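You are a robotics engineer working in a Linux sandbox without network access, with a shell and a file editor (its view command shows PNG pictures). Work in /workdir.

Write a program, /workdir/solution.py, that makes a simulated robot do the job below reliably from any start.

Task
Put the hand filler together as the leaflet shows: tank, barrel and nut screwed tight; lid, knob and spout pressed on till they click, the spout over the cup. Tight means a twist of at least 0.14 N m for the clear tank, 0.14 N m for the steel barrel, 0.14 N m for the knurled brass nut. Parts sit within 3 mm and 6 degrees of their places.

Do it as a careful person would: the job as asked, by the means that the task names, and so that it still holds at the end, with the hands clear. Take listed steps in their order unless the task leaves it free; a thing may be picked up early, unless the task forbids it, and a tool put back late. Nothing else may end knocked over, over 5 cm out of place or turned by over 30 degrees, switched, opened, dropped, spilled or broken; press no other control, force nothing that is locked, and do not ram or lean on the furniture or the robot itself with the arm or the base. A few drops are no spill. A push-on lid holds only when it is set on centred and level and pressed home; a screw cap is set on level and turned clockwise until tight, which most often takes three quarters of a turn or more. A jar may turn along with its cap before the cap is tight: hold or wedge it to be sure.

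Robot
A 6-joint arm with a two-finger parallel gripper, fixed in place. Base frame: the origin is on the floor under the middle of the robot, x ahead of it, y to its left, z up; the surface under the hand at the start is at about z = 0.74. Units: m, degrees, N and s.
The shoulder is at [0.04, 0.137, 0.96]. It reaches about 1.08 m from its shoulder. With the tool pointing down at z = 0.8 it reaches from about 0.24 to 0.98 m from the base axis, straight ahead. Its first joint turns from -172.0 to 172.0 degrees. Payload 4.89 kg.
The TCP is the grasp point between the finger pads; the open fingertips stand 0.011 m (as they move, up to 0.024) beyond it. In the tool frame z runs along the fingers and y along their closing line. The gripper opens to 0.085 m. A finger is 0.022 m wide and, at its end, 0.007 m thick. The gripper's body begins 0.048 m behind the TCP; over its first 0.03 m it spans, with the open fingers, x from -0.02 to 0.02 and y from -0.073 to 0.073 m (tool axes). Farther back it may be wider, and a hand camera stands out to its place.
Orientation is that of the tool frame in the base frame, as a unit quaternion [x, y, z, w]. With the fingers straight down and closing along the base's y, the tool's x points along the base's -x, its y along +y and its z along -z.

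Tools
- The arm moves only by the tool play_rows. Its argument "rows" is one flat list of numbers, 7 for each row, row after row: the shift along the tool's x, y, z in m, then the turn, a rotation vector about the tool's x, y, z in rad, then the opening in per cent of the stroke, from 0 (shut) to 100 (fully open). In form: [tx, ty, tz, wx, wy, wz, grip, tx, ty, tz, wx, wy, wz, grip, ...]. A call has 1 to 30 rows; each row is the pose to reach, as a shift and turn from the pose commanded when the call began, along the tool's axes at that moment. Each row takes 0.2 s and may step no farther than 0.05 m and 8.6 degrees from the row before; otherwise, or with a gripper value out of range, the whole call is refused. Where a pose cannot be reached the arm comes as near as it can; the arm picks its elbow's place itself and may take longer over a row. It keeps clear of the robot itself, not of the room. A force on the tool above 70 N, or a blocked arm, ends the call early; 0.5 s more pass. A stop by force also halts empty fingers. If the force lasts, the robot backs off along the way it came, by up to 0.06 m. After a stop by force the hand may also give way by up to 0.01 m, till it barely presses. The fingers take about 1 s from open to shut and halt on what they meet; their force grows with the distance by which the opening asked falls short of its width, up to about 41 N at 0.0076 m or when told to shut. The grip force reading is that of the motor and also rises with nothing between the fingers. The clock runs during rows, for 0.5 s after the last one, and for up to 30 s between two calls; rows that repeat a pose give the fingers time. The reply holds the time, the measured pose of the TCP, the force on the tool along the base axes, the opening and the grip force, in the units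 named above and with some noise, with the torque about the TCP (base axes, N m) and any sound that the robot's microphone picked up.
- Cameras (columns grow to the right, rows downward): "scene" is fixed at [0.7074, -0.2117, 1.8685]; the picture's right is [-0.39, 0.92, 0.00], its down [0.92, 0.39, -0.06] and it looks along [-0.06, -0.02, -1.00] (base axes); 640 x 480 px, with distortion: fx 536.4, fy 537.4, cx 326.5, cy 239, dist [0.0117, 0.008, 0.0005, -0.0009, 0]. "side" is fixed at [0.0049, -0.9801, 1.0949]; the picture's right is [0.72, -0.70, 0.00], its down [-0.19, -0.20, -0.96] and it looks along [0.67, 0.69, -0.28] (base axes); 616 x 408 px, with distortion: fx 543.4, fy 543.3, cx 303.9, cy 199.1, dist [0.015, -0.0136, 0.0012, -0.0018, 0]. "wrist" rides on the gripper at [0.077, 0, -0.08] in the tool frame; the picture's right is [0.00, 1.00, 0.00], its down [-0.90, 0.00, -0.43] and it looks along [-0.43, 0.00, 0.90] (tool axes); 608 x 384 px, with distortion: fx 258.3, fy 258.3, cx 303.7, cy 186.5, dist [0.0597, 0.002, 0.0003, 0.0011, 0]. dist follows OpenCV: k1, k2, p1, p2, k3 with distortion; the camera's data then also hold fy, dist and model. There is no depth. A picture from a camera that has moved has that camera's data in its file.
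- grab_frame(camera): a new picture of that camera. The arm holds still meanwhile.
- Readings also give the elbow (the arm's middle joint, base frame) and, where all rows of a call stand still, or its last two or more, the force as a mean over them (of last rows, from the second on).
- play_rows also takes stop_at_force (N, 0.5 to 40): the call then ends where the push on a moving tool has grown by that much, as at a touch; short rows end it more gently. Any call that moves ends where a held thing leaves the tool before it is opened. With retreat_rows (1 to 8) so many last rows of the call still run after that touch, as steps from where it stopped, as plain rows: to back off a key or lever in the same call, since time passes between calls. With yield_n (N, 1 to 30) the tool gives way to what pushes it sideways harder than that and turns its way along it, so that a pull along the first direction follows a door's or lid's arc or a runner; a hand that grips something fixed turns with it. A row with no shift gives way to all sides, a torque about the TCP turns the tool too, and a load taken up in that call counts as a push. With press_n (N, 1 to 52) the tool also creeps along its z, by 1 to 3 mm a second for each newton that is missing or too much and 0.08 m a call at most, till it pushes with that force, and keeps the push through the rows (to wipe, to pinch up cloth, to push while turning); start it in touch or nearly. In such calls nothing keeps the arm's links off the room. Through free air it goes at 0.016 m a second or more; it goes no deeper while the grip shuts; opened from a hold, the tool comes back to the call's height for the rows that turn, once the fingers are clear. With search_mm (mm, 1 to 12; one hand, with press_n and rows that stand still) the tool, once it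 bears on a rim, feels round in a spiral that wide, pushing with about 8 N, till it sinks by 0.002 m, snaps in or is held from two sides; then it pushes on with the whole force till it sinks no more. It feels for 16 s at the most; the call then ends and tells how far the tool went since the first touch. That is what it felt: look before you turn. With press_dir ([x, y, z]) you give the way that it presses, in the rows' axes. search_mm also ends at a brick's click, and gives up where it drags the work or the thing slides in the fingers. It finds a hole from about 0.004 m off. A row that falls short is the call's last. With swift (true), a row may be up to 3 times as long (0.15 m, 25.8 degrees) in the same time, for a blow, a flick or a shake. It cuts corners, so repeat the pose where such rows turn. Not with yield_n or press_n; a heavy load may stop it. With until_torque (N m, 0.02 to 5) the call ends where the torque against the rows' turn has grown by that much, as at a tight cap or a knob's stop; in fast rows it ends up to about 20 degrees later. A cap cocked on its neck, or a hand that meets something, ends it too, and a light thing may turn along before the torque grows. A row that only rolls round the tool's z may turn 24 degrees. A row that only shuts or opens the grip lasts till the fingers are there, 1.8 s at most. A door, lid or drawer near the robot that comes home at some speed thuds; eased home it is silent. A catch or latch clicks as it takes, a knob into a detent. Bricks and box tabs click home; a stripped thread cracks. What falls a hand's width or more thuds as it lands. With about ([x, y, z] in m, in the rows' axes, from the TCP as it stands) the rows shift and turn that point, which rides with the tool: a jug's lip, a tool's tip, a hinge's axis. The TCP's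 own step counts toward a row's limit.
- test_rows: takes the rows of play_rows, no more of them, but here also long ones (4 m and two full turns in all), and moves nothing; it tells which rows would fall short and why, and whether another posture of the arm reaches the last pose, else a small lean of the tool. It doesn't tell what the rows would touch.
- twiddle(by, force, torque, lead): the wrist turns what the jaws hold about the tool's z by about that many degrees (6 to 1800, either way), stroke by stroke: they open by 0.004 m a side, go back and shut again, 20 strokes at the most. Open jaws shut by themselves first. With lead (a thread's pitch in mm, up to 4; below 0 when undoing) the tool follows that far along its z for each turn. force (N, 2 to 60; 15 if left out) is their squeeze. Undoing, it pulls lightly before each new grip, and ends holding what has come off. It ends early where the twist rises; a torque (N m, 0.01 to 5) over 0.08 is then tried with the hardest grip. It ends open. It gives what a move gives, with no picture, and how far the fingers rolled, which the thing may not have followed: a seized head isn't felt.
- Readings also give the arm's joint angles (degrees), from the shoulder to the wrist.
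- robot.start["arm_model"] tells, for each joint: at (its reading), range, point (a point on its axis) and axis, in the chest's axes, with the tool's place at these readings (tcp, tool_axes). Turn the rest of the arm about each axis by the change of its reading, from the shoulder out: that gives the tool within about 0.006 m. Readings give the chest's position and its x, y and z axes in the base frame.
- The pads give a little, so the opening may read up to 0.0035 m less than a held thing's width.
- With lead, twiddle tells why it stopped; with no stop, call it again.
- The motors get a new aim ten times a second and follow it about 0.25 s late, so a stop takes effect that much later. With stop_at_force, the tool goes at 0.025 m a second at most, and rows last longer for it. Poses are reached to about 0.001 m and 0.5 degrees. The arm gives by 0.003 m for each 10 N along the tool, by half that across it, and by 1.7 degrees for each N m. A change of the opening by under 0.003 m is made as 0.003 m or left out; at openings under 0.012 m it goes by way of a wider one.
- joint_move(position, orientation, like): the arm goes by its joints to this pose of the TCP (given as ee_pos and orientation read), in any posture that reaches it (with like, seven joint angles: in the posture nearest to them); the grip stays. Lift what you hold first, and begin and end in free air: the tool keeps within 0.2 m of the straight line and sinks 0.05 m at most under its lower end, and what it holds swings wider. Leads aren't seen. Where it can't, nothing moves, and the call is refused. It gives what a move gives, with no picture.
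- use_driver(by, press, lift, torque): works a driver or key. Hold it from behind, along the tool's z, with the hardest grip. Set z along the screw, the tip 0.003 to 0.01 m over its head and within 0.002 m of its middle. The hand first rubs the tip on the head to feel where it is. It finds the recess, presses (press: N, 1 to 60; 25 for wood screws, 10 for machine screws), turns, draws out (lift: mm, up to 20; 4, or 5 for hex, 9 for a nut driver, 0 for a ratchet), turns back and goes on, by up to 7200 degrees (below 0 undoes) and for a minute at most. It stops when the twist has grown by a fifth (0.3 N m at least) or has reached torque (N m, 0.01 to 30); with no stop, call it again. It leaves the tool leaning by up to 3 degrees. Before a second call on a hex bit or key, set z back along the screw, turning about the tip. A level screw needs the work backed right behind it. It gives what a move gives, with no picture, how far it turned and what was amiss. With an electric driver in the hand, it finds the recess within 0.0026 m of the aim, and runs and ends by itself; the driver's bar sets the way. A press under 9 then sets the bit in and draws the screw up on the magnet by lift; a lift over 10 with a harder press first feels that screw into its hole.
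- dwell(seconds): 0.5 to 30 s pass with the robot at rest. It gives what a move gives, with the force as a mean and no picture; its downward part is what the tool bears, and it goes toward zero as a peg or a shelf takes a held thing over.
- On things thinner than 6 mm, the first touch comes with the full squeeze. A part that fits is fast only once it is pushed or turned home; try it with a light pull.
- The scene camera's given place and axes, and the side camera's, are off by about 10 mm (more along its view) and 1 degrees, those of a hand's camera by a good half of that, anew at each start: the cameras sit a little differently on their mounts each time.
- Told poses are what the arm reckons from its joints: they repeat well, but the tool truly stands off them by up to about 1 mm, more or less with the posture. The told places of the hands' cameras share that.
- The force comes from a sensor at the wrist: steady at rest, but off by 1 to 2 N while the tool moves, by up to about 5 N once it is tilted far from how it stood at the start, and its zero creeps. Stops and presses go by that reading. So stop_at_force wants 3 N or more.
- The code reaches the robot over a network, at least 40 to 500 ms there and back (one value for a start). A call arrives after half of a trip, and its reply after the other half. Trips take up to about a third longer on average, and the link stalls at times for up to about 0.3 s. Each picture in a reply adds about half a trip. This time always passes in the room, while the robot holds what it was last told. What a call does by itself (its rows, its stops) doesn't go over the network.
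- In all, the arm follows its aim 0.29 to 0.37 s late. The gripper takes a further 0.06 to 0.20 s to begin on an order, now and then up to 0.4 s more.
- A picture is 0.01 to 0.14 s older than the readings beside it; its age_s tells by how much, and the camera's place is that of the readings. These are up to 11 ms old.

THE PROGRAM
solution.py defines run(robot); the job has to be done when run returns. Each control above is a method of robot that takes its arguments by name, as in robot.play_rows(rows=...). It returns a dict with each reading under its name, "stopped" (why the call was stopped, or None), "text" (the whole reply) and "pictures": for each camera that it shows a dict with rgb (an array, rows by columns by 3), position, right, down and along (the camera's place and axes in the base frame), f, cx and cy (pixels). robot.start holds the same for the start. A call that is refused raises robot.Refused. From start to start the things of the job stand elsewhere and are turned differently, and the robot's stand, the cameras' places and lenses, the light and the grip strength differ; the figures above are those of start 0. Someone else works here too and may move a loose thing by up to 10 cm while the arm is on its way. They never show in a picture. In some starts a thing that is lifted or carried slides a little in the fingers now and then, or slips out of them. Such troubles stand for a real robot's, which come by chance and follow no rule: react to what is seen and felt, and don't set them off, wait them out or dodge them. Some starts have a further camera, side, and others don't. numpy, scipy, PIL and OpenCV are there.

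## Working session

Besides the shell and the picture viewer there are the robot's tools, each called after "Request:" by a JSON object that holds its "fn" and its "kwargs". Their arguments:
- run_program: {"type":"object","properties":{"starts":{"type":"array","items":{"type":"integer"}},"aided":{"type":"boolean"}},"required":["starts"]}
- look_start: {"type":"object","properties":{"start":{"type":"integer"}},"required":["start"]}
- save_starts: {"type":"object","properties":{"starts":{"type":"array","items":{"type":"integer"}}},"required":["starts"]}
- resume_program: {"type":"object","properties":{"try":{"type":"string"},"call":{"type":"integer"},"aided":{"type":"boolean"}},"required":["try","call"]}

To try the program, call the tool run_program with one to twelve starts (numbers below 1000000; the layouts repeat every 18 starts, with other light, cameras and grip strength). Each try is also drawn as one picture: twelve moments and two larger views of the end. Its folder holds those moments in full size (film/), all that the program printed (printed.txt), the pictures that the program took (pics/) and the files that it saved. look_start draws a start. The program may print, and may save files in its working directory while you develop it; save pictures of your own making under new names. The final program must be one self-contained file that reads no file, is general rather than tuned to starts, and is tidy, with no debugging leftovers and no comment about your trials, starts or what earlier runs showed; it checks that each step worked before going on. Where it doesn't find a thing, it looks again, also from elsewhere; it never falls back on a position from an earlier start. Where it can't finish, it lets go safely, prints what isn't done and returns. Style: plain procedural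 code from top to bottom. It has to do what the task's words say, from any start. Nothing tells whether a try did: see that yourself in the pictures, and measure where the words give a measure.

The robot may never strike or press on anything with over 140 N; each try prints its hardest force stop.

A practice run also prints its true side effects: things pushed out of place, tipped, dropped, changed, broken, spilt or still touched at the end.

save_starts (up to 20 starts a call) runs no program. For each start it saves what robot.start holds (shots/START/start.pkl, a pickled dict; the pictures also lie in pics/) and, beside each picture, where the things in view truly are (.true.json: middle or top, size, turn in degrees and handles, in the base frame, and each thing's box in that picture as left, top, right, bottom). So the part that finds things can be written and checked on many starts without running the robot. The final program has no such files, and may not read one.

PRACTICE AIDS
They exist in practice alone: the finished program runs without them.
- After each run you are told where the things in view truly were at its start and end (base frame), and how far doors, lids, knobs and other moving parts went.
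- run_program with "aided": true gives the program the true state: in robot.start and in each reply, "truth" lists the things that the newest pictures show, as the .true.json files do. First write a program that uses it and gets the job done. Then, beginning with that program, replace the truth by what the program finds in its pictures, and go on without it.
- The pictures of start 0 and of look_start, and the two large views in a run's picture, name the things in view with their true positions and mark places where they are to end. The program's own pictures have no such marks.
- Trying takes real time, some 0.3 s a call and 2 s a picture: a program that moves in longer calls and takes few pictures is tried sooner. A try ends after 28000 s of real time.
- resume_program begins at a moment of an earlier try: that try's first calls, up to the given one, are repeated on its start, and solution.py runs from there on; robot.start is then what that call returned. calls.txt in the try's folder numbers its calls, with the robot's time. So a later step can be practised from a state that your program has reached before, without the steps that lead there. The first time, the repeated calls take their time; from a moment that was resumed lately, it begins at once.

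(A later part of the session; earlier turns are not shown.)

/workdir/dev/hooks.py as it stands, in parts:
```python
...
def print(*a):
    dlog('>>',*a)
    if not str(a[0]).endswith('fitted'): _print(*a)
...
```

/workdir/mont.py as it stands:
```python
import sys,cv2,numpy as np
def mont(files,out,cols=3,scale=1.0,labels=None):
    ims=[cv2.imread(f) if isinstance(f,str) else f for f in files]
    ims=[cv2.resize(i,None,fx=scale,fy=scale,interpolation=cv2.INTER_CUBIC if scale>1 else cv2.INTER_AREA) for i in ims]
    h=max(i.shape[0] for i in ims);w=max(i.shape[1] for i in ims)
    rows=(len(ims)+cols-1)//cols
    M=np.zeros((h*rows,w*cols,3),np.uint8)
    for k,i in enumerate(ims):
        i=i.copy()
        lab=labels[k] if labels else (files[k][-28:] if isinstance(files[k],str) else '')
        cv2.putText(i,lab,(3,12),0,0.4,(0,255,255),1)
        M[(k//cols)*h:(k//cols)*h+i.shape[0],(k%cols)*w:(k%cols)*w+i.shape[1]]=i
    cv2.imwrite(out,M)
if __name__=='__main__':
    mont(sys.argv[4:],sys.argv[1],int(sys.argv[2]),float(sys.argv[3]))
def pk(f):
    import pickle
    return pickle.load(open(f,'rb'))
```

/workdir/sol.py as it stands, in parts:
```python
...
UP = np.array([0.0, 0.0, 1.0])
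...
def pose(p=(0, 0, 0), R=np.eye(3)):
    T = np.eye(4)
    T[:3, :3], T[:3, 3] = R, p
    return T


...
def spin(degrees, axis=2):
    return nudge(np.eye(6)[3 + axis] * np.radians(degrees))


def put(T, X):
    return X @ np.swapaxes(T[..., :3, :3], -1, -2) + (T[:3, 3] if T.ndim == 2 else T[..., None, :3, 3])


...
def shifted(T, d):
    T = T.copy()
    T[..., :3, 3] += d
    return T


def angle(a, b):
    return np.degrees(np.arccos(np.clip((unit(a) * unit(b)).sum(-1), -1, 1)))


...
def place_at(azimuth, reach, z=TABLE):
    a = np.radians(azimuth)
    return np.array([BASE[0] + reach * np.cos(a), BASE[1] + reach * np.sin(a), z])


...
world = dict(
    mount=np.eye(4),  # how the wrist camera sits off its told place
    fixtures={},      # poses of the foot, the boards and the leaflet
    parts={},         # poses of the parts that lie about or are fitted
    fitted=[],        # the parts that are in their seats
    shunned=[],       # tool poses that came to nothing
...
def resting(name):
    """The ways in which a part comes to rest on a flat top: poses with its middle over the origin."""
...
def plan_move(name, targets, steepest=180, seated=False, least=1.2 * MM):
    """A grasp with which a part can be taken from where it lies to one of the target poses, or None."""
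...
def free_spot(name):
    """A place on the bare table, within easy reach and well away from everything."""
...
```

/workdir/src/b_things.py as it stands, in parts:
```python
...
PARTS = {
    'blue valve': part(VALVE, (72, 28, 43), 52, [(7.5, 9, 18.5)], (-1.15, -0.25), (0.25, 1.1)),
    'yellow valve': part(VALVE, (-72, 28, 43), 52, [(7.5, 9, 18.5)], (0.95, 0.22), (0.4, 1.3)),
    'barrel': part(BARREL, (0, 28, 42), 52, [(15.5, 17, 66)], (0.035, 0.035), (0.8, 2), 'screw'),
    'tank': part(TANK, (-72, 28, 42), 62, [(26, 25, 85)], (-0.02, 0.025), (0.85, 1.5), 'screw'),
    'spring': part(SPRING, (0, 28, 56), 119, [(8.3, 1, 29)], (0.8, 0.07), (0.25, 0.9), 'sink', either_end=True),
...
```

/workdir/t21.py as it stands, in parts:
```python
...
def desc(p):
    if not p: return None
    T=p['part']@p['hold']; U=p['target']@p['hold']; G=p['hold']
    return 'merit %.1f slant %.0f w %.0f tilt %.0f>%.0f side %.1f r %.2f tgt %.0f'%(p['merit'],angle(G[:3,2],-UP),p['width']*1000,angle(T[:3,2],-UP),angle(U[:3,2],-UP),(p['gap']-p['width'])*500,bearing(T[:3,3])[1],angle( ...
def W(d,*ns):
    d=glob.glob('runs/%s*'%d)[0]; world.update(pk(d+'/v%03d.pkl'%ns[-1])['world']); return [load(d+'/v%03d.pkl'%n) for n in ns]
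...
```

```bash
cd /workdir && cat src/f_motion.py src/g_job.py
```

```text
# ---------------------------------------------------------------- moving and looking

class Trouble(Exception):
    """A step did not work; it is worth another look and another try."""


class Stuck(Exception):
    """The job cannot be finished."""


hand = dict(
    robot=None,
    tool=None,    # the measured pose of the TCP
    gap=OPEN,     # the measured opening
    asked=OPEN,   # the opening asked for
    force=None,
    held=None,    # the name of the part in the fingers,
    hold=None,    # the tool's pose in that part's frame,
    width=None,   # and the opening that it kept when it was taken
)


def note(reply):
    hand['tool'] = pose(reply['ee_pos'], Rotation.from_quat(reply['orientation']).as_matrix())
    hand['gap'], hand['force'] = reply['finger_gap'], np.array(reply['force'])
    if hand['held']:
        name = hand['held']
        world['parts'][name] = hand['tool'] @ inv(hand['hold'])
        if hand['gap'] < hand['width'] - 0.005:
            hand['held'] = None
            world['parts'][name] = grounded(name, world['parts'][name])
            raise Trouble(f'the {name} left the fingers')
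    return reply


def play(path, **options):
    steps = inv(hand['tool']) @ np.array(path)
    rows = np.c_[steps[:, :3, 3], Rotation.from_matrix(steps[:, :3, :3]).as_rotvec(), np.full(len(steps), hand['asked'] / OPEN * 100)]
    return note(hand['robot'].play_rows(rows=rows.ravel().tolist(), **options))


def set_grip(gap):
    hand['asked'] = min(gap, OPEN)
    return play([hand['tool']] * 2)


def straight(goal, step=0.01, **options):
    """Moves along a straight line; returns whether the tool was stopped on the way."""
    while True:
        start = hand['tool']
        shift, turn = goal[:3, 3] - start[:3, 3], Rotation.from_matrix(start[:3, :3].T @ goal[:3, :3]).as_rotvec()
        n = int(max(np.linalg.norm(shift) / step, np.degrees(np.linalg.norm(turn)) / 5)) + 1
        path = [shifted(start, shift * k / n) @ nudge(np.r_[0, 0, 0, turn * k / n]) for k in range(1, min(n, 28) + 1)]
        if play(path + path[-1:], **options)['stopped']:
            return True
        if n <= 28 or np.linalg.norm(hand['tool'][:3, 3] - path[-1][:3, 3]) > 0.003:
            return False


def load():
    return put(inv(hand['hold']), PARTS[hand['held']]['skin']) if hand['held'] else np.zeros((0, 3))


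def travel(goal, gap=None):
    """Takes the tool, and what it holds, along a free path to the goal."""
    if gap is not None and clearance(hand['tool'][None], gap, solids())[0] < 0.01:
        goal_gap, gap = gap, None
    else:
        goal_gap = gap
    hand['asked'] = hand['asked'] if gap is None else gap
    width = hand['gap'] if gap is None else gap
    path = route(hand['tool'], goal, width, solids((hand['held'],)), load(), 0.022 if hand['held'] else 0.04)
    if path is None:
        world['shunned'].append(goal)
        raise Trouble('no free path')
    for rows in np.array_split(path, len(path) // 25 + 1):
        stopped = play([*rows, rows[-1]])['stopped']
        if stopped or np.abs(hand['tool'] - rows[-1])[:3].max(0) @ [0.1, 0, 0.1, 1] > 0.012:
            world['shunned'].append(goal)
            raise Trouble(f'the arm did not get there: {stopped}')
    if goal_gap is not None and gap is None:
        set_grip(goal_gap)


def look():
    picture = hand['robot'].grab_frame(camera='wrist')['pictures']['wrist']
    return make_view(picture, hand['tool'], hand['gap'])


def look_down(p, far):
    """A picture straight down on a place from so far above it."""
    T = np.array([aimed(p, bearing(p)[0] + yaw, 25.5, 0, far) for yaw in (-90, -60, -30, 0, 30, 60, 90, 135, -135)])
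    travel(T[np.argmax(np.minimum(clearance(T, OPEN, solids()), 0.025))], OPEN)
    return look()


def overview(azimuth, reach):
    return look_down(place_at(azimuth, reach), 0.38)


def close_looks(X, without, slant=30):
    """Two close pictures of the points X, from different sides."""
    views = []
    for _ in range(2):
        T = viewpoint(hand['tool'], X, without, views[0]['eye'] if views else None, slant)
        if T is None:
            break
        travel(T, OPEN)
        views.append(look())
    return views


# ---------------------------------------------------------------- knowing where things are

EASIEST_FIRST = ('cup', 'lid', 'strainer', 'ring', 'nut', 'knob', 'blue valve', 'yellow valve', 'spout', 'tank', 'barrel',
                 'piston', 'spring')
FOUND = 0.18  # the least score of a part that is really there


def find_foot(azimuth):
    """Looks for the foot, first at the given bearing and then to either side."""
    for turn in (0, 22, -22, 44, -44, 66, -66):
        views = [overview(azimuth + turn, 0.67)]
        T, score = find_fixture(views, 'foot', place_at(azimuth + turn, 0.66), 0.2, np.arange(0, 360, 6))
        if score > 0.2:
            views.append(overview(bearing(T[:3, 3])[0] + 9, bearing(T[:3, 3])[1]))
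            T, score = find_fixture(views[1:], 'foot', place_at(*bearing(T[:3, 3])), 0.03, np.arange(0, 360, 6))
        if score > 0.25:
            return T
    raise Stuck('the foot was not found')


def sweep(reach, shift=0):
    azimuth = bearing(world['fixtures']['foot'][:3, 3])[0]
    azimuths = azimuth + shift + np.linspace(35, -50, 8)
    if bearing(hand['tool'][:3, 3])[0] < azimuth - 8:
        azimuths = azimuths[::-1]
    return [overview(a, reach) for a in azimuths]


def find_leaflet(views):
    azimuth, reach = bearing(world['fixtures']['foot'][:3, 3])
    p = place_at(azimuth + 5, reach + 0.16)
    near = sorted(views, key=lambda view: abs(bearing(view['eye'])[0] - azimuth))[:4]
    world['fixtures']['leaflet'] = find_fixture(near, 'leaflet', p, 0.16, azimuth - 90 + np.arange(-45, 45, 3))[0]


def find_boards(views):
    azimuth = bearing(world['fixtures']['foot'][:3, 3])[0]
    for name, side in (('parts board', 29), ('fittings board', -21)):
        p = place_at(azimuth + side, 0.7)
        near = sorted(views, key=lambda view: np.linalg.norm(view['eye'] - p))[:3]
        T, score = find_fixture(near, name, p, 0.28, np.arange(0, 360, 4))
        world['fixtures'].pop(name, None)
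        if score > 0.2:
            world['fixtures'][name] = T


def find_parts(views):
    """Notes where the loose parts lie, and returns all likely places of each."""
    before, foot = world['parts'], world['fixtures']['foot']
    world['parts'] = {name: before[name] for name in world['fitted']}
    places = {}
    for name in EASIEST_FIRST:
        if name not in world['fitted']:
            expected = [before[name]] if name in before else []
            if name == 'piston' and 'fittings board' in world['fixtures']:
                expected.append(world['fixtures']['fittings board'] @ pose(PISTON_HOLDER))
            places[name] = [T for T, score in candidates(views, name, foot[:3, 3], 0.76, expected) if score > 0.1]
            if places[name]:
                world['parts'][name] = places[name][0]
    return places


def move_foot(T):
    for name in world['fitted']:
        world['parts'][name] = T @ inv(world['fixtures']['foot']) @ world['parts'][name]
    world['fixtures']['foot'] = T


def check_fixture(views, name, reaches=(4, 3, 2, 1.5, 1.5)):
    """Fits the foot or a board anew; returns whether it is still about where it was."""
    T = world['fixtures'][name]
    others = solids_near(T[:3, 3], 0.25, tuple(FIXTURES))
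    T, score = fit(views, FIXTURES[name], T, [0.002, 0.002, 0.001, 0, 0, 0.01], reaches, others=others)
    if score > 0.22 and name == 'foot':
        move_foot(T)
    elif score > 0.22:
        world['fixtures'][name] = T
    return score > 0.22


def get_bearings(start):
    """Finds the foot, calibrates the wrist camera on it, and surveys the table."""
    scene = start['pictures']['scene']
    eye, along = np.array(scene['position']), np.array(scene['along'])
    world['fixtures']['foot'] = find_foot(bearing(eye + along * (TABLE - eye[2]) / along[2])[0])
    views = sweep(0.68)
    learn_table(views)
    find_leaflet(views)
    foot = world['fixtures']['foot'][:3, 3] + 0.026 * UP
    close = []
    for turn in (0, 20, -20):
        for yaw, pitch, far in ((-110, 0, 0.25), (-35, -10, 0.22), (35, 20, 0.27), (110, 0, 0.22)):
            T = aimed(foot, bearing(foot)[0] + yaw + turn, pitch, 0, far)
            if clearance(T[None], OPEN, solids())[0] > 0.03:
                travel(T, OPEN)
                close.append(look())
        if len(close) > 2 and calibrate(close + showing(views, foot, 2)) > 0.33:
            break
    else:
        raise Stuck('the camera could not be calibrated')
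    views = [place_view(view) for view in views]
    find_leaflet(views)
    find_boards(views)
    find_parts(views)


def survey(round_=0):
    """Looks over the whole table again, each round from elsewhere."""
    views = sweep((0.68, 0.52, 0.74)[round_ % 3], (0, -3, 5)[round_ % 3])
    foot = world['fixtures']['foot'][:3, 3]
    near = sorted(views, key=lambda view: np.linalg.norm(view['eye'] - foot))[:3]
    if not check_fixture(near, 'foot'):
        T, score = find_fixture(near, 'foot', np.r_[foot[:2], TABLE], 0.14, np.arange(0, 360, 5))
        if score > 0.25:
            move_foot(T)
    find_boards(views)
    return find_parts(views)


def spring_inside():
    """Whether a look straight down the barrel shows the spring's top coil."""
    view = look_down(put(seat_of('barrel'), UP * PARTS['barrel']['height']), 0.14)
    check_fixture([view], 'foot')
    coil = put(seat_of('spring'), np.array([0.007 * spin(a)[:3, 0] for a in range(0, 360, 15)]) + UP * PARTS['spring']['height'])
    return vote([view], coil, PARTS['spring']['tint'], (0.05, 1.5)).mean() > 0.25


def examine(name, guess, least=FOUND):
    """Looks closely at a part. Returns whether it was there, and whether all around it was as expected."""
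    P = PARTS[name]
    world['parts'][name] = guess
    p = put(guess, P['middle'])
    views = close_looks(put(guess, P['skin'][::5]), (name,))
    if not views:
        return False, True
    settled = True
    for other, T in list(world['fixtures'].items()):
        if other != 'leaflet' and distance(standing(FIXTURES[other], T)[0], p[None])[0] < (0.2 if at_seat(name) else 0.06):
            if other == 'foot' or not at_seat(name):
                settled &= check_fixture(views, other)
    for other, T in list(world['parts'].items()):
        if other != name and other not in world['fitted'] and np.linalg.norm(put(T, PARTS[other]['skin']) - p, axis=1).min() < 0.07:
            T, score = study(views, other, T)
            settled &= score > 0.7 * FOUND
            if score > 0.7 * FOUND:
                world['parts'][other] = T
    T, score = study(views, name, guess)
    if score < 1.5 * FOUND:
        others = [study(views, name, T) for T, _ in candidates(views, name, p, 0.12)[:2]]
        T, score = max([(T, score)] + [f for f in others if f[1] > 1.3 * score], key=lambda f: f[1])
    if score < least:
        del world['parts'][name]
        return False, settled
    world['parts'][name] = T
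    if np.linalg.norm(put(T, P['middle']) - p) > 0.04:
        return examine(name, T, least)
    if abs(T[2, 2]) > 0.999 and abs(grounded(name, T) - T)[2, 3] < 0.003 and name != 'piston' and not at_seat(name):
        world['parts'][name] = grounded(name, T)
    return True, settled


def locate(name):
    """Finds the exact pose of a part, searching the table if it is not where it was."""
    if name == 'spring' and name in world['parts'] and at_seat(name) and spring_inside():
        return
    if name in world['parts'] and all(examine(name, world['parts'][name])):
        return
    for round_ in range(3):
        known = [world['parts'][name]] if name in world['parts'] else []
        for guess in (known + survey(round_)[name])[:3]:
            if examine(name, guess, FOUND * 0.8 ** round_)[0]:
                return
    raise Stuck(f'the {name} was not found')


# ---------------------------------------------------------------- handling the parts

def doubt(name):
    world['doubted'].append((name, put(world['parts'][name], PARTS[name]['middle'])))


def pick(name, plan, lift=LIFT):
    """Takes a part with the planned grasp, after a last look at it."""
    P, G = PARTS[name], plan['hold']
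    travel(plan['part'] @ G @ pose(-UP * APPROACH), plan['gap'])
    view = look()
    sideways = np.array([1, 1, 0.3, 0, 0, 0]) * MM
    T, score = fit(as_solid([view], name), P['body'], plan['part'], sideways, (3, 2, 1.5, 1.5), P['middle'],
                   solids_near(put(plan['part'], P['middle']), 0.09, (name,)))
    if score < 0.7 * FOUND:
        world['shunned'].append(T @ G)
        raise Trouble(f'the {name} is not where it was')
    straight(T @ G @ pose(-UP * 0.02))
    straight(T @ G, 0.004, stop_at_force=5)
    if np.linalg.norm(hand['tool'][:3, 3] - (T @ G)[:3, 3]) > 0.002:
        world['shunned'].append(T @ G)
        raise Trouble(f'the fingers met something on the way to the {name}')
    set_grip(0)
    if not -0.0035 < hand['gap'] - plan['width'] < 0.0015:
        world['shunned'].append(T @ G)
        doubt(name)
        set_grip(max(plan['gap'], hand['gap'] + 0.005))
        raise Trouble(f'the fingers did not close on the {name} as they should')
    hand.update(held=name, hold=G, width=hand['gap'], asked=0)
    if lift:
        straight(shifted(hand['tool'], UP * lift), 0.008)


def let_go(opening=0.006):
    """Opens the fingers a little and draws them back."""
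    hand['held'] = None
    set_grip(hand['gap'] + opening + MM)
    back_off()


def back_off():
    for back in (APPROACH, 0.02):
        goal = hand['tool'] @ pose(-UP * back)
        if inverse(goal)[1][0]:
            return straight(goal)
    return straight(shifted(hand['tool'], UP * 0.02))


def lower(goal):
    """Lowers the held part to the goal, or till it touches; returns how far it stays above the goal."""
    if not straight(goal, 0.002, stop_at_force=4) and hand['tool'][2, 3] > goal[2, 3] + 0.0025:
        world['shunned'].append(goal)
        raise Trouble('the arm did not get down')
    return hand['tool'][2, 3] - goal[2, 3]


def set_down(target):
    """Puts the held part down on the table."""
    name = hand['held']
    travel(shifted(target @ hand['hold'], UP * 0.02))
    straight(shifted(target @ hand['hold'], UP * 0.008))
    if lower(shifted(target @ hand['hold'], -UP * 0.006)) < 0.0005:
        lower(shifted(hand['tool'], -UP * 0.01))
    let_go(0.012)
    world['parts'][name] = target


def aim_at_seat(name, target):
    """Brings the held part just over the mouth of its seat; returns the tool's pose at the target."""
    P, in_foot = PARTS[name], inv(world['fixtures']['foot']) @ target
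    rise = UP * (P['mouth'] + 0.004 - in_foot[2, 3])
    if name in ('nut', 'ring', 'knob'):
        rod = UP * PARTS['piston']['height']
        rise[:2] = (put(world['parts']['piston'], rod) - put(seat_of('piston'), rod))[:2]
    travel(shifted(target @ hand['hold'], rise + UP * 0.012))
    if not check_fixture([look()], 'foot'):
        recover()
        survey()
        raise Trouble('the foot is not where it was')
    goal = world['fixtures']['foot'] @ in_foot @ hand['hold']
    straight(shifted(goal, rise))
    return goal


def insert(name, target):
    """Lowers the held part into its seat with a light touch; where it meets a rim, it gives way and feels for the opening."""
    P = PARTS[name]
    goal = aim_at_seat(name, target)
    over, down = hand['tool'], list(-hand['tool'][2, :3])
    allowed = dict(set=0.0025, sink=0.004, press=0.0045, screw=0.0105)[P['fit']]
    deepest = shifted(goal, -UP * 0.003 * (P['fit'] != 'sink'))
    inside = None
    for _ in range(6):
        lower(deepest)
        touch = hand['tool'][2, 3]
        if touch - goal[2, 3] < allowed:
            return
        play([hand['tool']] * 10, press_n=4, yield_n=1.5, press_dir=down)
        if touch - hand['tool'][2, 3] < 0.002:
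            if inside is not None:
                break
            inside = 'it sank' in (play([hand['tool']] * 10, press_n=8, search_mm=4, press_dir=down)['stopped'] or '')
        if hand['tool'][2, 3] - goal[2, 3] < allowed:
            return
        deepest = shifted(hand['tool'], UP * (deepest[2, 3] - hand['tool'][2, 3]))
    if inside:
        return
    straight(shifted(hand['tool'], UP * 0.002))
    clear = shifted(hand['tool'], UP * (over[2, 3] + 0.012 - hand['tool'][2, 3]))
    if not straight(clear, 0.003, stop_at_force=8):
        raise Trouble(f'the {name} did not go into its seat')


def press_home(hardest=30):
    """Pushes straight down, a little at a time, till it clicks; returns whether it did."""
    start, clicked = hand['tool'], False
    for _ in range(16):
        reply = play([shifted(hand['tool'], -UP * 0.0012)] * 3)
        if clicked or hand['force'][2] > hardest or start[2, 3] - hand['tool'][2, 3] > 0.008:
            break
        clicked = 'heard' in reply['text']
    clicked |= 'heard' in reply['text']
    play([shifted(hand['tool'], UP * 0.0003 * max(hand['force'][2], 0))] * 2)
    return clicked


def screw_tight():
    """Turns the held part till its twist is well over what the task asks; returns whether it got there."""
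    name, hand['held'] = hand['held'], None
    for _ in range(2):
        reply = note(hand['robot'].twiddle(by=1200, force=20, torque=0.2, lead=3))
        hand['asked'] = hand['gap']
        if reply['stopped'] and 'twist' in reply['stopped']:
            break
    world['parts'][name] = seat_of(name)
    back_off()
    return bool(reply['stopped']) and 'torque asked' in reply['stopped']


def press_from_above(name):
    """Presses a part that sits on its seat home with the shut fingertips."""
    top = put(world['parts'][name], UP * (PARTS[name]['height'] + tip_reach(0)))
    T = np.array([pose(top) @ facing(bearing(top)[0] + yaw) for yaw in range(-90, 91, 30)])
    T = T[np.argmax(clearance(T, 0, solids((name,))) - 1e-5 * effort(T, hand['tool']))]
    travel(shifted(T, UP * 0.02), 0)
    lower(shifted(T, -UP * 0.004))
    press_home(45)
    back_off()


def move_aside(name):
    plan = plan_standing(name)
    if plan:
        pick(name, plan)
        set_down(plan['target'])
    return bool(plan)


def make_room(name):
    """Moves the nearest loose part that keeps the fingers from this one."""
    X = put(world['parts'][name], PARTS[name]['skin'])
    gaps = {other: min(distance(solid, X).min() for solid in standing(PARTS[other]['body'], T))
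            for other, T in world['parts'].items() if other != name and other not in world['fitted']}
    for other in sorted(gaps, key=gaps.get):
        if gaps[other] < 0.06:
            locate(other)
            if move_aside(other):
                return
    doubt(name)
    raise Trouble(f'there is no way to take the {name}')


def recover():
    """After a step that failed: puts down what is held, and gets the fingers clear."""
    if hand['held']:
        name = hand['held']
        T = world['parts'][name]
        X = put(pose(R=T[:3, :3]), PARTS[name]['skin'])
        set_down(pose(free_spot(name) - UP * X[:, 2].min(), T[:3, :3]))
    elif clearance(hand['tool'][None], hand['gap'], solids())[0] < 0.015:
        back_off()


def fit_part(name):
    """Works on one part till a look shows it fast in its seat."""
    P, fast, world['shunned'] = PARTS[name], False, []
    for _ in range(20):
        try:
            recover()
            locate(name)
            if at_seat(name, 0.0022) and (fast or P['fit'] in ('set', 'sink')):
                world['fitted'].append(name)
                return
            if at_seat(name) and P['fit'] == 'press':
                press_from_above(name)
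                fast = True
                continue
            plan = plan_fitting(name)
            if plan is None:
                if not move_aside(name):
                    make_room(name)
                continue
            started = at_seat(name) and P['fit'] == 'screw'
            pick(name, plan, 0 if started else LIFT)
            if not started:
                insert(name, plan['target'])
            if P['fit'] == 'screw':
                fast = screw_tight()
            else:
                fast = P['fit'] == 'press' and press_home()
                let_go()
                world['parts'][name] = seat_of(name)
        except Trouble as trouble:
            print(f'{name}: {trouble}')
    raise Stuck(f'the {name} could not be fitted')


def run(robot):
    hand['robot'] = robot
    note(robot.start)
    try:
        get_bearings(robot.start)
        for name in PARTS:
            fit_part(name)
            print(f'{name}: fitted')
    except (Stuck, Trouble, robot.Refused) as reason:
        print(f'Stopped: {reason}. Not done:', ', '.join(name for name in PARTS if name not in world['fitted']))
    try:
        recover()
        straight(shifted(hand['tool'], UP * 0.06), 0.03)
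    except (Trouble, robot.Refused):
        let_go()
```

```bash
cd /workdir && cat t21.py t14.py dev/hooks.py bld.sh ed.py lg.sh res.py
```

```text
from dev.off import *
def desc(p):
    if not p: return None
    T=p['part']@p['hold']; U=p['target']@p['hold']; G=p['hold']
    return 'merit %.1f slant %.0f w %.0f tilt %.0f>%.0f side %.1f r %.2f tgt %.0f'%(p['merit'],angle(G[:3,2],-UP),p['width']*1000,angle(T[:3,2],-UP),angle(U[:3,2],-UP),(p['gap']-p['width'])*500,bearing(T[:3,3])[1],angle(p['target'][:3,2],UP))
def W(d,*ns):
    d=glob.glob('runs/%s*'%d)[0]; world.update(pk(d+'/v%03d.pkl'%ns[-1])['world']); return [load(d+'/v%03d.pkl'%n) for n in ns]
if __name__=='__main__':
  W('026_start115',35); print(desc(plan_standing('barrel')))
  vs=W('026_start111',116,117); T,s=study(vs,'knob',world['parts']['knob']); print(s,angle(T[:3,2],UP)); world['parts']['knob']=T
  p=plan_standing('knob'); print(desc(p)); world['parts']['knob']=p['target']; print(desc(plan_standing('knob')))
  vs=W('026_start114',72,73); G=world['parts']['piston']; print(study(vs,'piston',G)[1],[study(vs,'piston',T)[1] for T,_ in candidates(vs,'piston',G[:3,3],0.12)[:2]])
  vs=W('026_start109',119,120); print(study(vs,'spout',world['parts']['spout'])[1])
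  O={**pk('o0.pkl'),**pk('o1.pkl')}; reset(); world.update(O['/workdir/runs/008_start49']); world['parts']={'spout':world['parts']['spout']}; print(desc(plan_standing('spout')))
  # every part, in every resting pose, in the open
  W('026_start108',16)
  for n in PARTS:
    for turn in resting(n):
        world['parts']={n:pose(place_at(-45,0.55))@spin(40)@turn}; msg=''
        for k in range(4):
            if plan_fitting(n): msg+=' FIT'; break
            p=plan_standing(n)
            if not p: msg+=' NONE'; break
            msg+=' >%.0f (%.0f)'%(angle(p['target'][:3,2],UP),p['merit']); world['parts'][n]=p['target']
        print(n,'%.0f'%angle(turn[:3,2],UP),msg,end=' | ')
    print()
from dev.off import *
O={**pk('o0.pkl'),**pk('o1.pkl')}
def desc(p):
    T=p['part']@p['hold']; U=p['target']@p['hold']; G=p['hold']
    return 'merit %.1f slant %.0f tilt %.0f>%.0f side %.1f tipz %.1f r %.2f'%(p['merit'],angle(G[:3,2],-UP),angle(T[:3,2],-UP),angle(U[:3,2],-UP),(p['gap']-p['width'])*500,put(G,UP*tip_reach(p['width']))[2]*1000,bearing(T[:3,3])[1])
for d in RUNS[int(sys.argv[1])::int(sys.argv[2])]:
    reset(); world.update(O[d]); world['shunned']=[]; print(d)
    for n in PARTS:
        if np.linalg.norm(O[d,n]['e2'])>5: world['parts'].pop(n); print('   skip',n)
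    for n in PARTS:
        msg=''; t0=time.time()
        for k in range(4):
            if n not in world['parts']: break
            p=plan_fitting(n)
            if p: msg+=' FIT '+desc(p); break
            p=plan_standing(n)
            if not p: msg+=' NONE lean %.0f'%angle(world['parts'][n][:3,2],UP); break
            msg+=(' STAND ' if p['target'][2,2]>.9 else ' LAY ')+desc(p); world['parts'][n]=p['target']
        world['parts'][n]=seat_of(n); world['fitted'].append(n)
        if len(sys.argv)>3 or 'NONE' in msg or 'STAND' in msg or p['merit']<0: print('  %-12s %.1fs'%(n,time.time()-t0),msg,flush=True)


# ---------------------------------------------------------------- DEV hooks
import pickle, time, sys, traceback
np.set_printoptions(precision=1, suppress=True, linewidth=220)
TN={'blue valve':'blue valve','yellow valve':'yellow valve','barrel':'steel barrel','tank':'clear tank','spring':'brass spring','strainer':'green strainer','piston':'piston','lid':'black tank lid','nut':'knurled brass nut','ring':'red stop ring','knob':'black palm knob','cup':'orange drip cup','spout':'white spout','foot':'filler foot','parts board':'filler parts board','fittings board':'filler fittings board','leaflet':'hand filler leaflet'}
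DEV=dict(truth={},n=0,calls=0,clock=0,depth=0,last=None)
LOG=open('log.txt','w')
def dlog(*a): _print('%4d %5.0f'%(DEV['calls'],DEV['clock']),' '*DEV['depth'],*a,flush=True,file=LOG)
import builtins; _print=builtins.print
def print(*a):
    dlog('>>',*a)
    if not str(a[0]).endswith('fitted'): _print(*a)
def terr(n,T=None):
    t=DEV['truth'].get(TN[n])
    if T is None: T=world['parts'].get(n) if n in PARTS else world['fixtures'].get(n)
    if t is None or T is None: return ''
    if n in PARTS: return 'err %s lean %.0f/%s'%((put(T,np.array([0,-0.0255 if n=='spout' else 0,PARTS[n]['height']/2]))-t['centre'])*1000,angle(T[:3,2],UP),t.get('tilt'))
    return 'err %s'%((T[:3,3]-[*t['centre'][:2],.74])*1000)
class Spy:
    def __init__(s,r): s.r=r; s.start=r.start; s.Refused=r.Refused
    def __getattr__(s,k):
        def f(**kw):
            r=getattr(s.r,k)(**kw); DEV['calls']+=1; DEV['clock']=r.get('clock',DEV['clock']); DEV['last']=r
            if k=='grab_frame':
                DEV['truth']={t['name']:t for t in r.get('truth') or []}; DEV['n']+=1
                d=dict(r['pictures']['wrist'],p=hand['tool'][:3,3],R=hand['tool'][:3,:3],gap=hand['gap'],truth=r.get('truth'),world=world,held=hand['held'],hold=hand['hold'],call=DEV['calls'])
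                d['rgb']=cv2.imencode('.png',d['rgb'])[1]
                pickle.dump(d,open('v%03d.pkl'%DEV['n'],'wb'))
            else:
                h=[l for l in r['text'].split('\n') if l.startswith('heard')]
                if r['stopped'] or h or k=='twiddle' or 'press_n' in kw: dlog('~',k,(r['stopped'] or '').replace('the force on the tool changed by as much as was asked','touch').split(';')[0][:110],h or '','F',np.array(r['force']),'gap %.1f'%(r['finger_gap']*1000),r.get('fingers rolled',''),r.get('the tool went since the first touch',''),'z %.1f'%(r['ee_pos'][2]*1000) if 'press_n' in kw else '')
            return r
        return f
def wrap_(fn,after=None,before=None):
    f=globals()[fn]
    def g(*a,**k):
        if before:
            m=before(*a,**k)
            if m is not None: dlog(fn,m)
        DEV['depth']+=bool(before); t=time.process_time()
        try: r=f(*a,**k)
        finally: DEV['depth']-=bool(before)
        if after:
            m=after(r,*a,**k)
            if m is not None: dlog(fn,'->',m,'(%.0fs)'%(time.process_time()-t) if time.process_time()-t>6 else '')
        return r
    globals()[fn]=g
def pdesc(p):
    if not p: return 'None'
    T=p['part']@p['hold']; U=p['target']@p['hold']; G=p['hold']
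    return 'merit %.1f slant %.0f tilt %.0f>%.0f side %.1f tipz %.1f r %.2f tgt lean %.0f'%(p['merit'],angle(G[:3,2],-UP),angle(T[:3,2],-UP),angle(U[:3,2],-UP),(p['gap']-p['width'])*500,put(G,UP*tip_reach(p['width']))[2]*1000,bearing(T[:3,3])[1],angle(p['target'][:3,2],UP))
wrap_('find_fixture',lambda r,v,n,*a:'%s %.2f %s'%(n,r[1],terr(n,r[0])))
wrap_('calibrate',lambda r,v:'%.2f n=%d %s'%(r,len(v),terr('foot')))
wrap_('find_parts',lambda r,v:' '.join('%s:%d'%(n,len(p)) for n,p in r.items()))
wrap_('study',lambda r,v,n,g:'%s %.2f %s v%d'%(n,r[1],terr(n,r[0]),DEV['n']))
wrap_('survey',None,lambda *a:a)
wrap_('fit_part',None,lambda n:n)
wrap_('locate',lambda r,n:'off seat %s'%((inv(seat_of(n))@world['parts'][n])[:3,3]*1000) if np.linalg.norm((seat_of(n)-world['parts'][n])[:2,3])<.03 else None)
wrap_('plan_fitting',lambda r,n:pdesc(r))
wrap_('plan_standing',lambda r,n:pdesc(r))
wrap_('pick',lambda r,n,*a:'gap %.1f F %s'%(hand['gap']*1000,hand['force']))
wrap_('lower',lambda r,g:'left %.1f F %s'%(r*1000,hand['force']))
wrap_('press_home',lambda r,*a:'%s F %s'%(r,hand['force']))
wrap_('spring_inside',lambda r:r)
wrap_('press_from_above',lambda r,n:r,lambda n:n)
_fit=fit
def fit(views,body,T,loose,*a,**k):
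    r=_fit(views,body,T,loose,*a,**k); DEV['fit']=r[1]; DEV.setdefault('fits',[]).append(r[1])
    if sys._getframe(1).f_code.co_name=='pick': dlog('prelook %.2f shift %s'%(r[1],(r[0]-T)[:3,3]*1000),terr(sys._getframe(1).f_locals['name'],r[0]),'v%d'%DEV['n'])
    return r
_cf=check_fixture
def check_fixture(v,n,*a):
    T=world['fixtures'][n]; r=_cf(v,n,*a); dlog('check',n,'%.2f'%DEV['fit'],'shift',(world['fixtures'][n]-T)[:3,3]*1000,terr(n)); return r
wrap_('aim_at_seat',lambda r,n,t:DEV.get('held'))
_lk=look
def look():
    v=_lk()
    if hand['held']: DEV['held']='hold '+terr(hand['held'])+' v%d'%DEV['n']
    return v
_run=run
def run(robot):
    try: _run(Spy(robot))
    except Exception: print(traceback.format_exc()[-1500:])
    print('END calls',DEV['calls'],'clock',DEV['clock'],'cpu %.0f'%time.process_time(),'fitted',len(world['fitted']))
#!/bin/sh
# ./bld.sh        -> sol.py (plain) and solution.py (with dev hooks);  ./bld.sh final -> plain solution.py
cd /workdir; cat src/[a-z]_*.py > sol.py
if [ "$1" = final ]; then cp sol.py solution.py; else cat sol.py dev/hooks.py > solution.py; fi
def sub(f,a,b,n=1):
    f='src/'+[x for x in __import__('os').listdir('src') if x.startswith(f+'_')][0] if len(f)==1 else f
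    s=open(f).read(); assert s.count(a)>=1,(f,a); open(f,'w').write(s.replace(a,b) if n==0 else s.replace(a,b,n))
#!/bin/sh
grep -v -E "check |fit_part|prelook" runs/$1*/log.txt | sed -e 's/ lean / L/g; s/shift \[[-0. ]*\] swing -*0.0//; s/=> err.*v/v/; s/  */ /g; s/play_rows //' | cut -c1-${2:-150}
"""res.py RUNPREFIX vN [extra.py] : solution.py that resumes just after picture N of that run; prints the call number"""
import sys,glob,pickle,base64,os
d=glob.glob('/workdir/runs/%s*'%sys.argv[1])[0]; v=pickle.load(open('%s/v%03d.pkl'%(d,int(sys.argv[2])),'rb'))
os.system('./bld.sh')
st=base64.b64encode(pickle.dumps({k:v[k] for k in ('world','held','hold','gap','call')})).decode()
open('solution.py','a').write('''
import base64
def get_bearings(start):
    st=pickle.loads(base64.b64decode(%r)); world.update(st['world']); DEV['calls']=st['call']
    hand.update(held=st['held'],hold=st['hold'],width=st['gap'],asked=0 if st['held'] else st['gap'])
    note(hand['robot'].dwell(seconds=0.5)); extra()
def extra(): pass
_fp=fit_part
def fit_part(n):
    if n not in world['fitted']: _fp(n)
_note=note
def note(r): return _note(r) if 'ee_pos' in r else r
'''%st+(open(sys.argv[3]).read() if len(sys.argv)>3 else ''))
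print(os.path.basename(d),'call',v['call'],'fitted',v['world']['fitted'],'held',v['held'])
```

```bash
cd /workdir && ./bld.sh && cat dev/off.py && cat > t23.py <<'E'
from t21 import *
W('026_start108',16)
def tilt_t(n,lean):
    P=PARTS[n]; T=spin(lean,1); return shifted(T,-UP*put(T,P['skin']-P['middle'])[:,2].min())@pose(-P['middle'])
for n,l0 in (('ring',90),('blue valve',180),('lid',180),('lid',150),('lid',90),('nut',180),('nut',90),('knob',180),('strainer',180),('cup',180)):
    print(n,[round(angle(t[:3,2],UP)) for t in resting(n)])
    world['parts']={n:pose(place_at(-45,0.55))@spin(40)@tilt_t(n,l0)}
    spot=pose(free_spot(n))
    for lean in (0,15,30,45,60,75,90,105,120):
        if lean>l0-20: break
        t0=time.time()
        p=plan_move(n,np.array([spot@spin(y)@tilt_t(n,lean) for y in range(0,360,20)]))
        print('   ',l0,'->',lean,desc(p),'%.0fs'%(time.time()-t0),flush=True)
E
OMP_NUM_THREADS=1 timeout 560 python t23.py
```

```text
import sys,glob,pickle,time; sys.path[:0]=['/workdir']
from sol import *
import sol
from mont import mont,pk
np.set_printoptions(precision=4,suppress=True,linewidth=200)
TN={'blue valve':'blue valve','yellow valve':'yellow valve','barrel':'steel barrel','tank':'clear tank','spring':'brass spring','strainer':'green strainer','piston':'piston','lid':'black tank lid','nut':'knurled brass nut','ring':'red stop ring','knob':'black palm knob','cup':'orange drip cup','spout':'white spout','foot':'filler foot','parts board':'filler parts board','fittings board':'filler fittings board','leaflet':'hand filler leaflet'}
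def load(f):
    d=pk(f)
    if d['rgb'].ndim<3: d['rgb']=cv2.imdecode(d['rgb'],1)
    v=make_view(d,pose(d['p'],d['R']),d['gap']); v['truth']={t['name']:t for t in d.get('truth') or []}; v['name']=f; v['d']=d; return v
def reset(): world.update(mount=np.eye(4),fixtures={},parts={},fitted=[],shunned=[],doubted=[],table=None,edge=None)
def draw(v,things,scale=1.5,box=None,gamma=0.8):
    im=(255*(v['image'][:,:,::-1]/255)**gamma).astype(np.uint8); x0=y0=0
    if box is not None:
        uv=project(v,box)[0]; x0,y0=np.clip(uv.min(0)-14,0,[590,370]).astype(int); x1,y1=np.maximum(uv.max(0)+14,[x0+10,y0+10]).astype(int); im=im[y0:y1,x0:x1]; scale=scale/max(im.shape[:2])
    im=cv2.resize(im,None,fx=scale,fy=scale,interpolation=cv2.INTER_CUBIC)
    for body,T in things:
        X=put(T,outline(body,put(inv(T),v['eye']))[0]); X=X[in_sight(v,X)]
        for u in (project(v,X)[0]-[x0,y0]+0.5)*scale-0.5: cv2.circle(im,tuple((u*16).astype(int).tolist()),10,(255,0,255),-1,cv2.LINE_AA,4)
    return im
def things(): return [(FIXTURES[n],T) for n,T in world['fixtures'].items()]+[(PARTS[n]['body'],T) for n,T in world['parts'].items()]
def centre(n,T): return put(T,np.array([0,-0.0255 if n=='spout' else 0,PARTS[n]['height']/2]))
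def yaw(T): return np.degrees(np.arctan2(T[1,0],T[0,0]))
wrap=lambda a:(a+180)%360-180
RUNS=sorted(glob.glob('/workdir/runs/00[678]_*'))
ring [0, 90]
    90 -> 0 None 1s
    90 -> 15 merit -9.1 slant 70 w 24 tilt 20>55 side 7.5 r 0.55 tgt 15 1s
    90 -> 30 merit -2.9 slant 70 w 24 tilt 20>40 side 7.5 r 0.55 tgt 30 0s
    90 -> 45 merit 1.7 slant 70 w 24 tilt 20>25 side 7.5 r 0.55 tgt 45 0s
    90 -> 60 merit 4.6 slant 90 w 24 tilt 0>30 side 7.5 r 0.55 tgt 60 0s
blue valve [0, 73, 90, 180]
    180 -> 0 None 0s
    180 -> 15 None 0s
    180 -> 30 None 0s
    180 -> 45 None 0s
    180 -> 60 None 0s
    180 -> 75 None 0s
    180 -> 90 None 1s
    180 -> 105 merit -19.4 slant 125 w 15 tilt 55>20 side 7.5 r 0.56 tgt 105 1s
    180 -> 120 merit -11.3 slant 135 w 15 tilt 45>15 side 7.5 r 0.56 tgt 120 1s
lid [0, 180]
    180 -> 0 None 0s
    180 -> 15 None 0s
    180 -> 30 None 0s
    180 -> 45 None 0s
    180 -> 60 None 0s
    180 -> 75 merit -13.2 slant 125 w 58 tilt 55>50 side 7.5 r 0.56 tgt 75 0s
    180 -> 90 merit -7.0 slant 145 w 58 tilt 35>55 side 7.5 r 0.54 tgt 90 0s
    180 -> 105 merit -3.1 slant 145 w 58 tilt 35>40 side 7.5 r 0.56 tgt 105 0s
    180 -> 120 merit -0.1 slant 160 w 58 tilt 20>40 side 7.5 r 0.55 tgt 120 0s
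lid [0, 180]
    150 -> 0 None 0s
    150 -> 15 None 0s
    150 -> 30 None 0s
    150 -> 45 merit -25.9 slant 90 w 58 tilt 62>45 side 7.5 r 0.56 tgt 45 0s
    150 -> 60 merit -11.1 slant 110 w 58 tilt 40>50 side 7.5 r 0.55 tgt 60 0s
    150 -> 75 merit -5.6 slant 110 w 58 tilt 40>35 side 7.5 r 0.55 tgt 75 0s
    150 -> 90 merit -2.6 slant 125 w 58 tilt 25>35 side 7.5 r 0.55 tgt 90 0s
    150 -> 105 merit 0.1 slant 135 w 58 tilt 15>30 side 7.5 r 0.55 tgt 105 0s
    150 -> 120 merit 2.7 slant 145 w 58 tilt 5>25 side 7.5 r 0.55 tgt 120 0s
lid [0, 180]
    90 -> 0 merit -13.2 slant 45 w 16 tilt 45>45 side 7.5 r 0.55 tgt 0 1s
    90 -> 15 merit -7.8 slant 45 w 58 tilt 45>30 side 7.5 r 0.55 tgt 15 0s
    90 -> 30 merit -3.1 slant 55 w 58 tilt 35>25 side 7.5 r 0.55 tgt 30 0s
    90 -> 45 merit -0.5 slant 70 w 58 tilt 20>25 side 7.5 r 0.55 tgt 45 0s
    90 -> 60 merit 1.6 slant 70 w 58 tilt 20>10 side 7.5 r 0.55 tgt 60 0s
nut [0, 91, 180]
    180 -> 0 None 0s
    180 -> 15 None 0s
    180 -> 30 None 0s
    180 -> 45 None 0s
    180 -> 60 None 0s
    180 -> 75 merit -16.0 slant 135 w 38 tilt 45>60 side 7.5 r 0.54 tgt 75 1s
    180 -> 90 merit -9.8 slant 125 w 38 tilt 55>35 side 7.5 r 0.56 tgt 90 1s
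    180 -> 105 merit -6.8 slant 145 w 38 tilt 35>40 side 7.5 r 0.56 tgt 105 1s
    180 -> 120 merit -3.7 slant 160 w 38 tilt 20>40 side 7.5 r 0.56 tgt 120 1s
nut [0, 91, 180]
    90 -> 0 merit -13.9 slant 45 w 38 tilt 45>45 side 7.5 r 0.55 tgt 0 1s
    90 -> 15 merit -4.5 slant 45 w 38 tilt 45>30 side 7.5 r 0.55 tgt 15 0s
    90 -> 30 merit 0.6 slant 55 w 38 tilt 35>25 side 7.5 r 0.55 tgt 30 0s
    90 -> 45 merit 3.8 slant 70 w 38 tilt 20>25 side 7.5 r 0.55 tgt 45 0s
    90 -> 60 merit 6.0 slant 70 w 38 tilt 20>10 side 7.5 r 0.55 tgt 60 0s
knob [0, 90, 180]
    180 -> 0 None 0s
    180 -> 15 None 0s
    180 -> 30 None 0s
    180 -> 45 None 0s
    180 -> 60 None 0s
    180 -> 75 merit -11.0 slant 135 w 33 tilt 45>60 side 7.5 r 0.54 tgt 75 1s
    180 -> 90 merit -7.1 slant 125 w 33 tilt 55>35 side 7.5 r 0.56 tgt 90 1s
    180 -> 105 merit -3.0 slant 145 w 33 tilt 35>40 side 7.5 r 0.56 tgt 105 1s
    180 -> 120 merit -0.1 slant 145 w 33 tilt 35>25 side 7.5 r 0.56 tgt 120 1s
strainer [0, 107, 180]
    180 -> 0 None 0s
    180 -> 15 None 0s
    180 -> 30 None 0s
    180 -> 45 None 0s
    180 -> 60 None 0s
    180 -> 75 merit -7.8 slant 125 w 12 tilt 55>50 side 7.5 r 0.56 tgt 75 0s
    180 -> 90 merit -3.9 slant 125 w 12 tilt 55>35 side 7.5 r 0.57 tgt 90 0s
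    180 -> 105 merit -3.0 slant 125 w 12 tilt 55>20 side 7.5 r 0.57 tgt 105 1s
    180 -> 120 merit 0.3 slant 125 w 12 tilt 55>5 side 7.5 r 0.57 tgt 120 1s
cup [0, 85, 180]
    180 -> 0 None 0s
    180 -> 15 None 0s
    180 -> 30 None 0s
    180 -> 45 None 0s
    180 -> 60 None 0s
    180 -> 75 None 0s
    180 -> 90 None 0s
    180 -> 105 None 0s
    180 -> 120 None 0s
```

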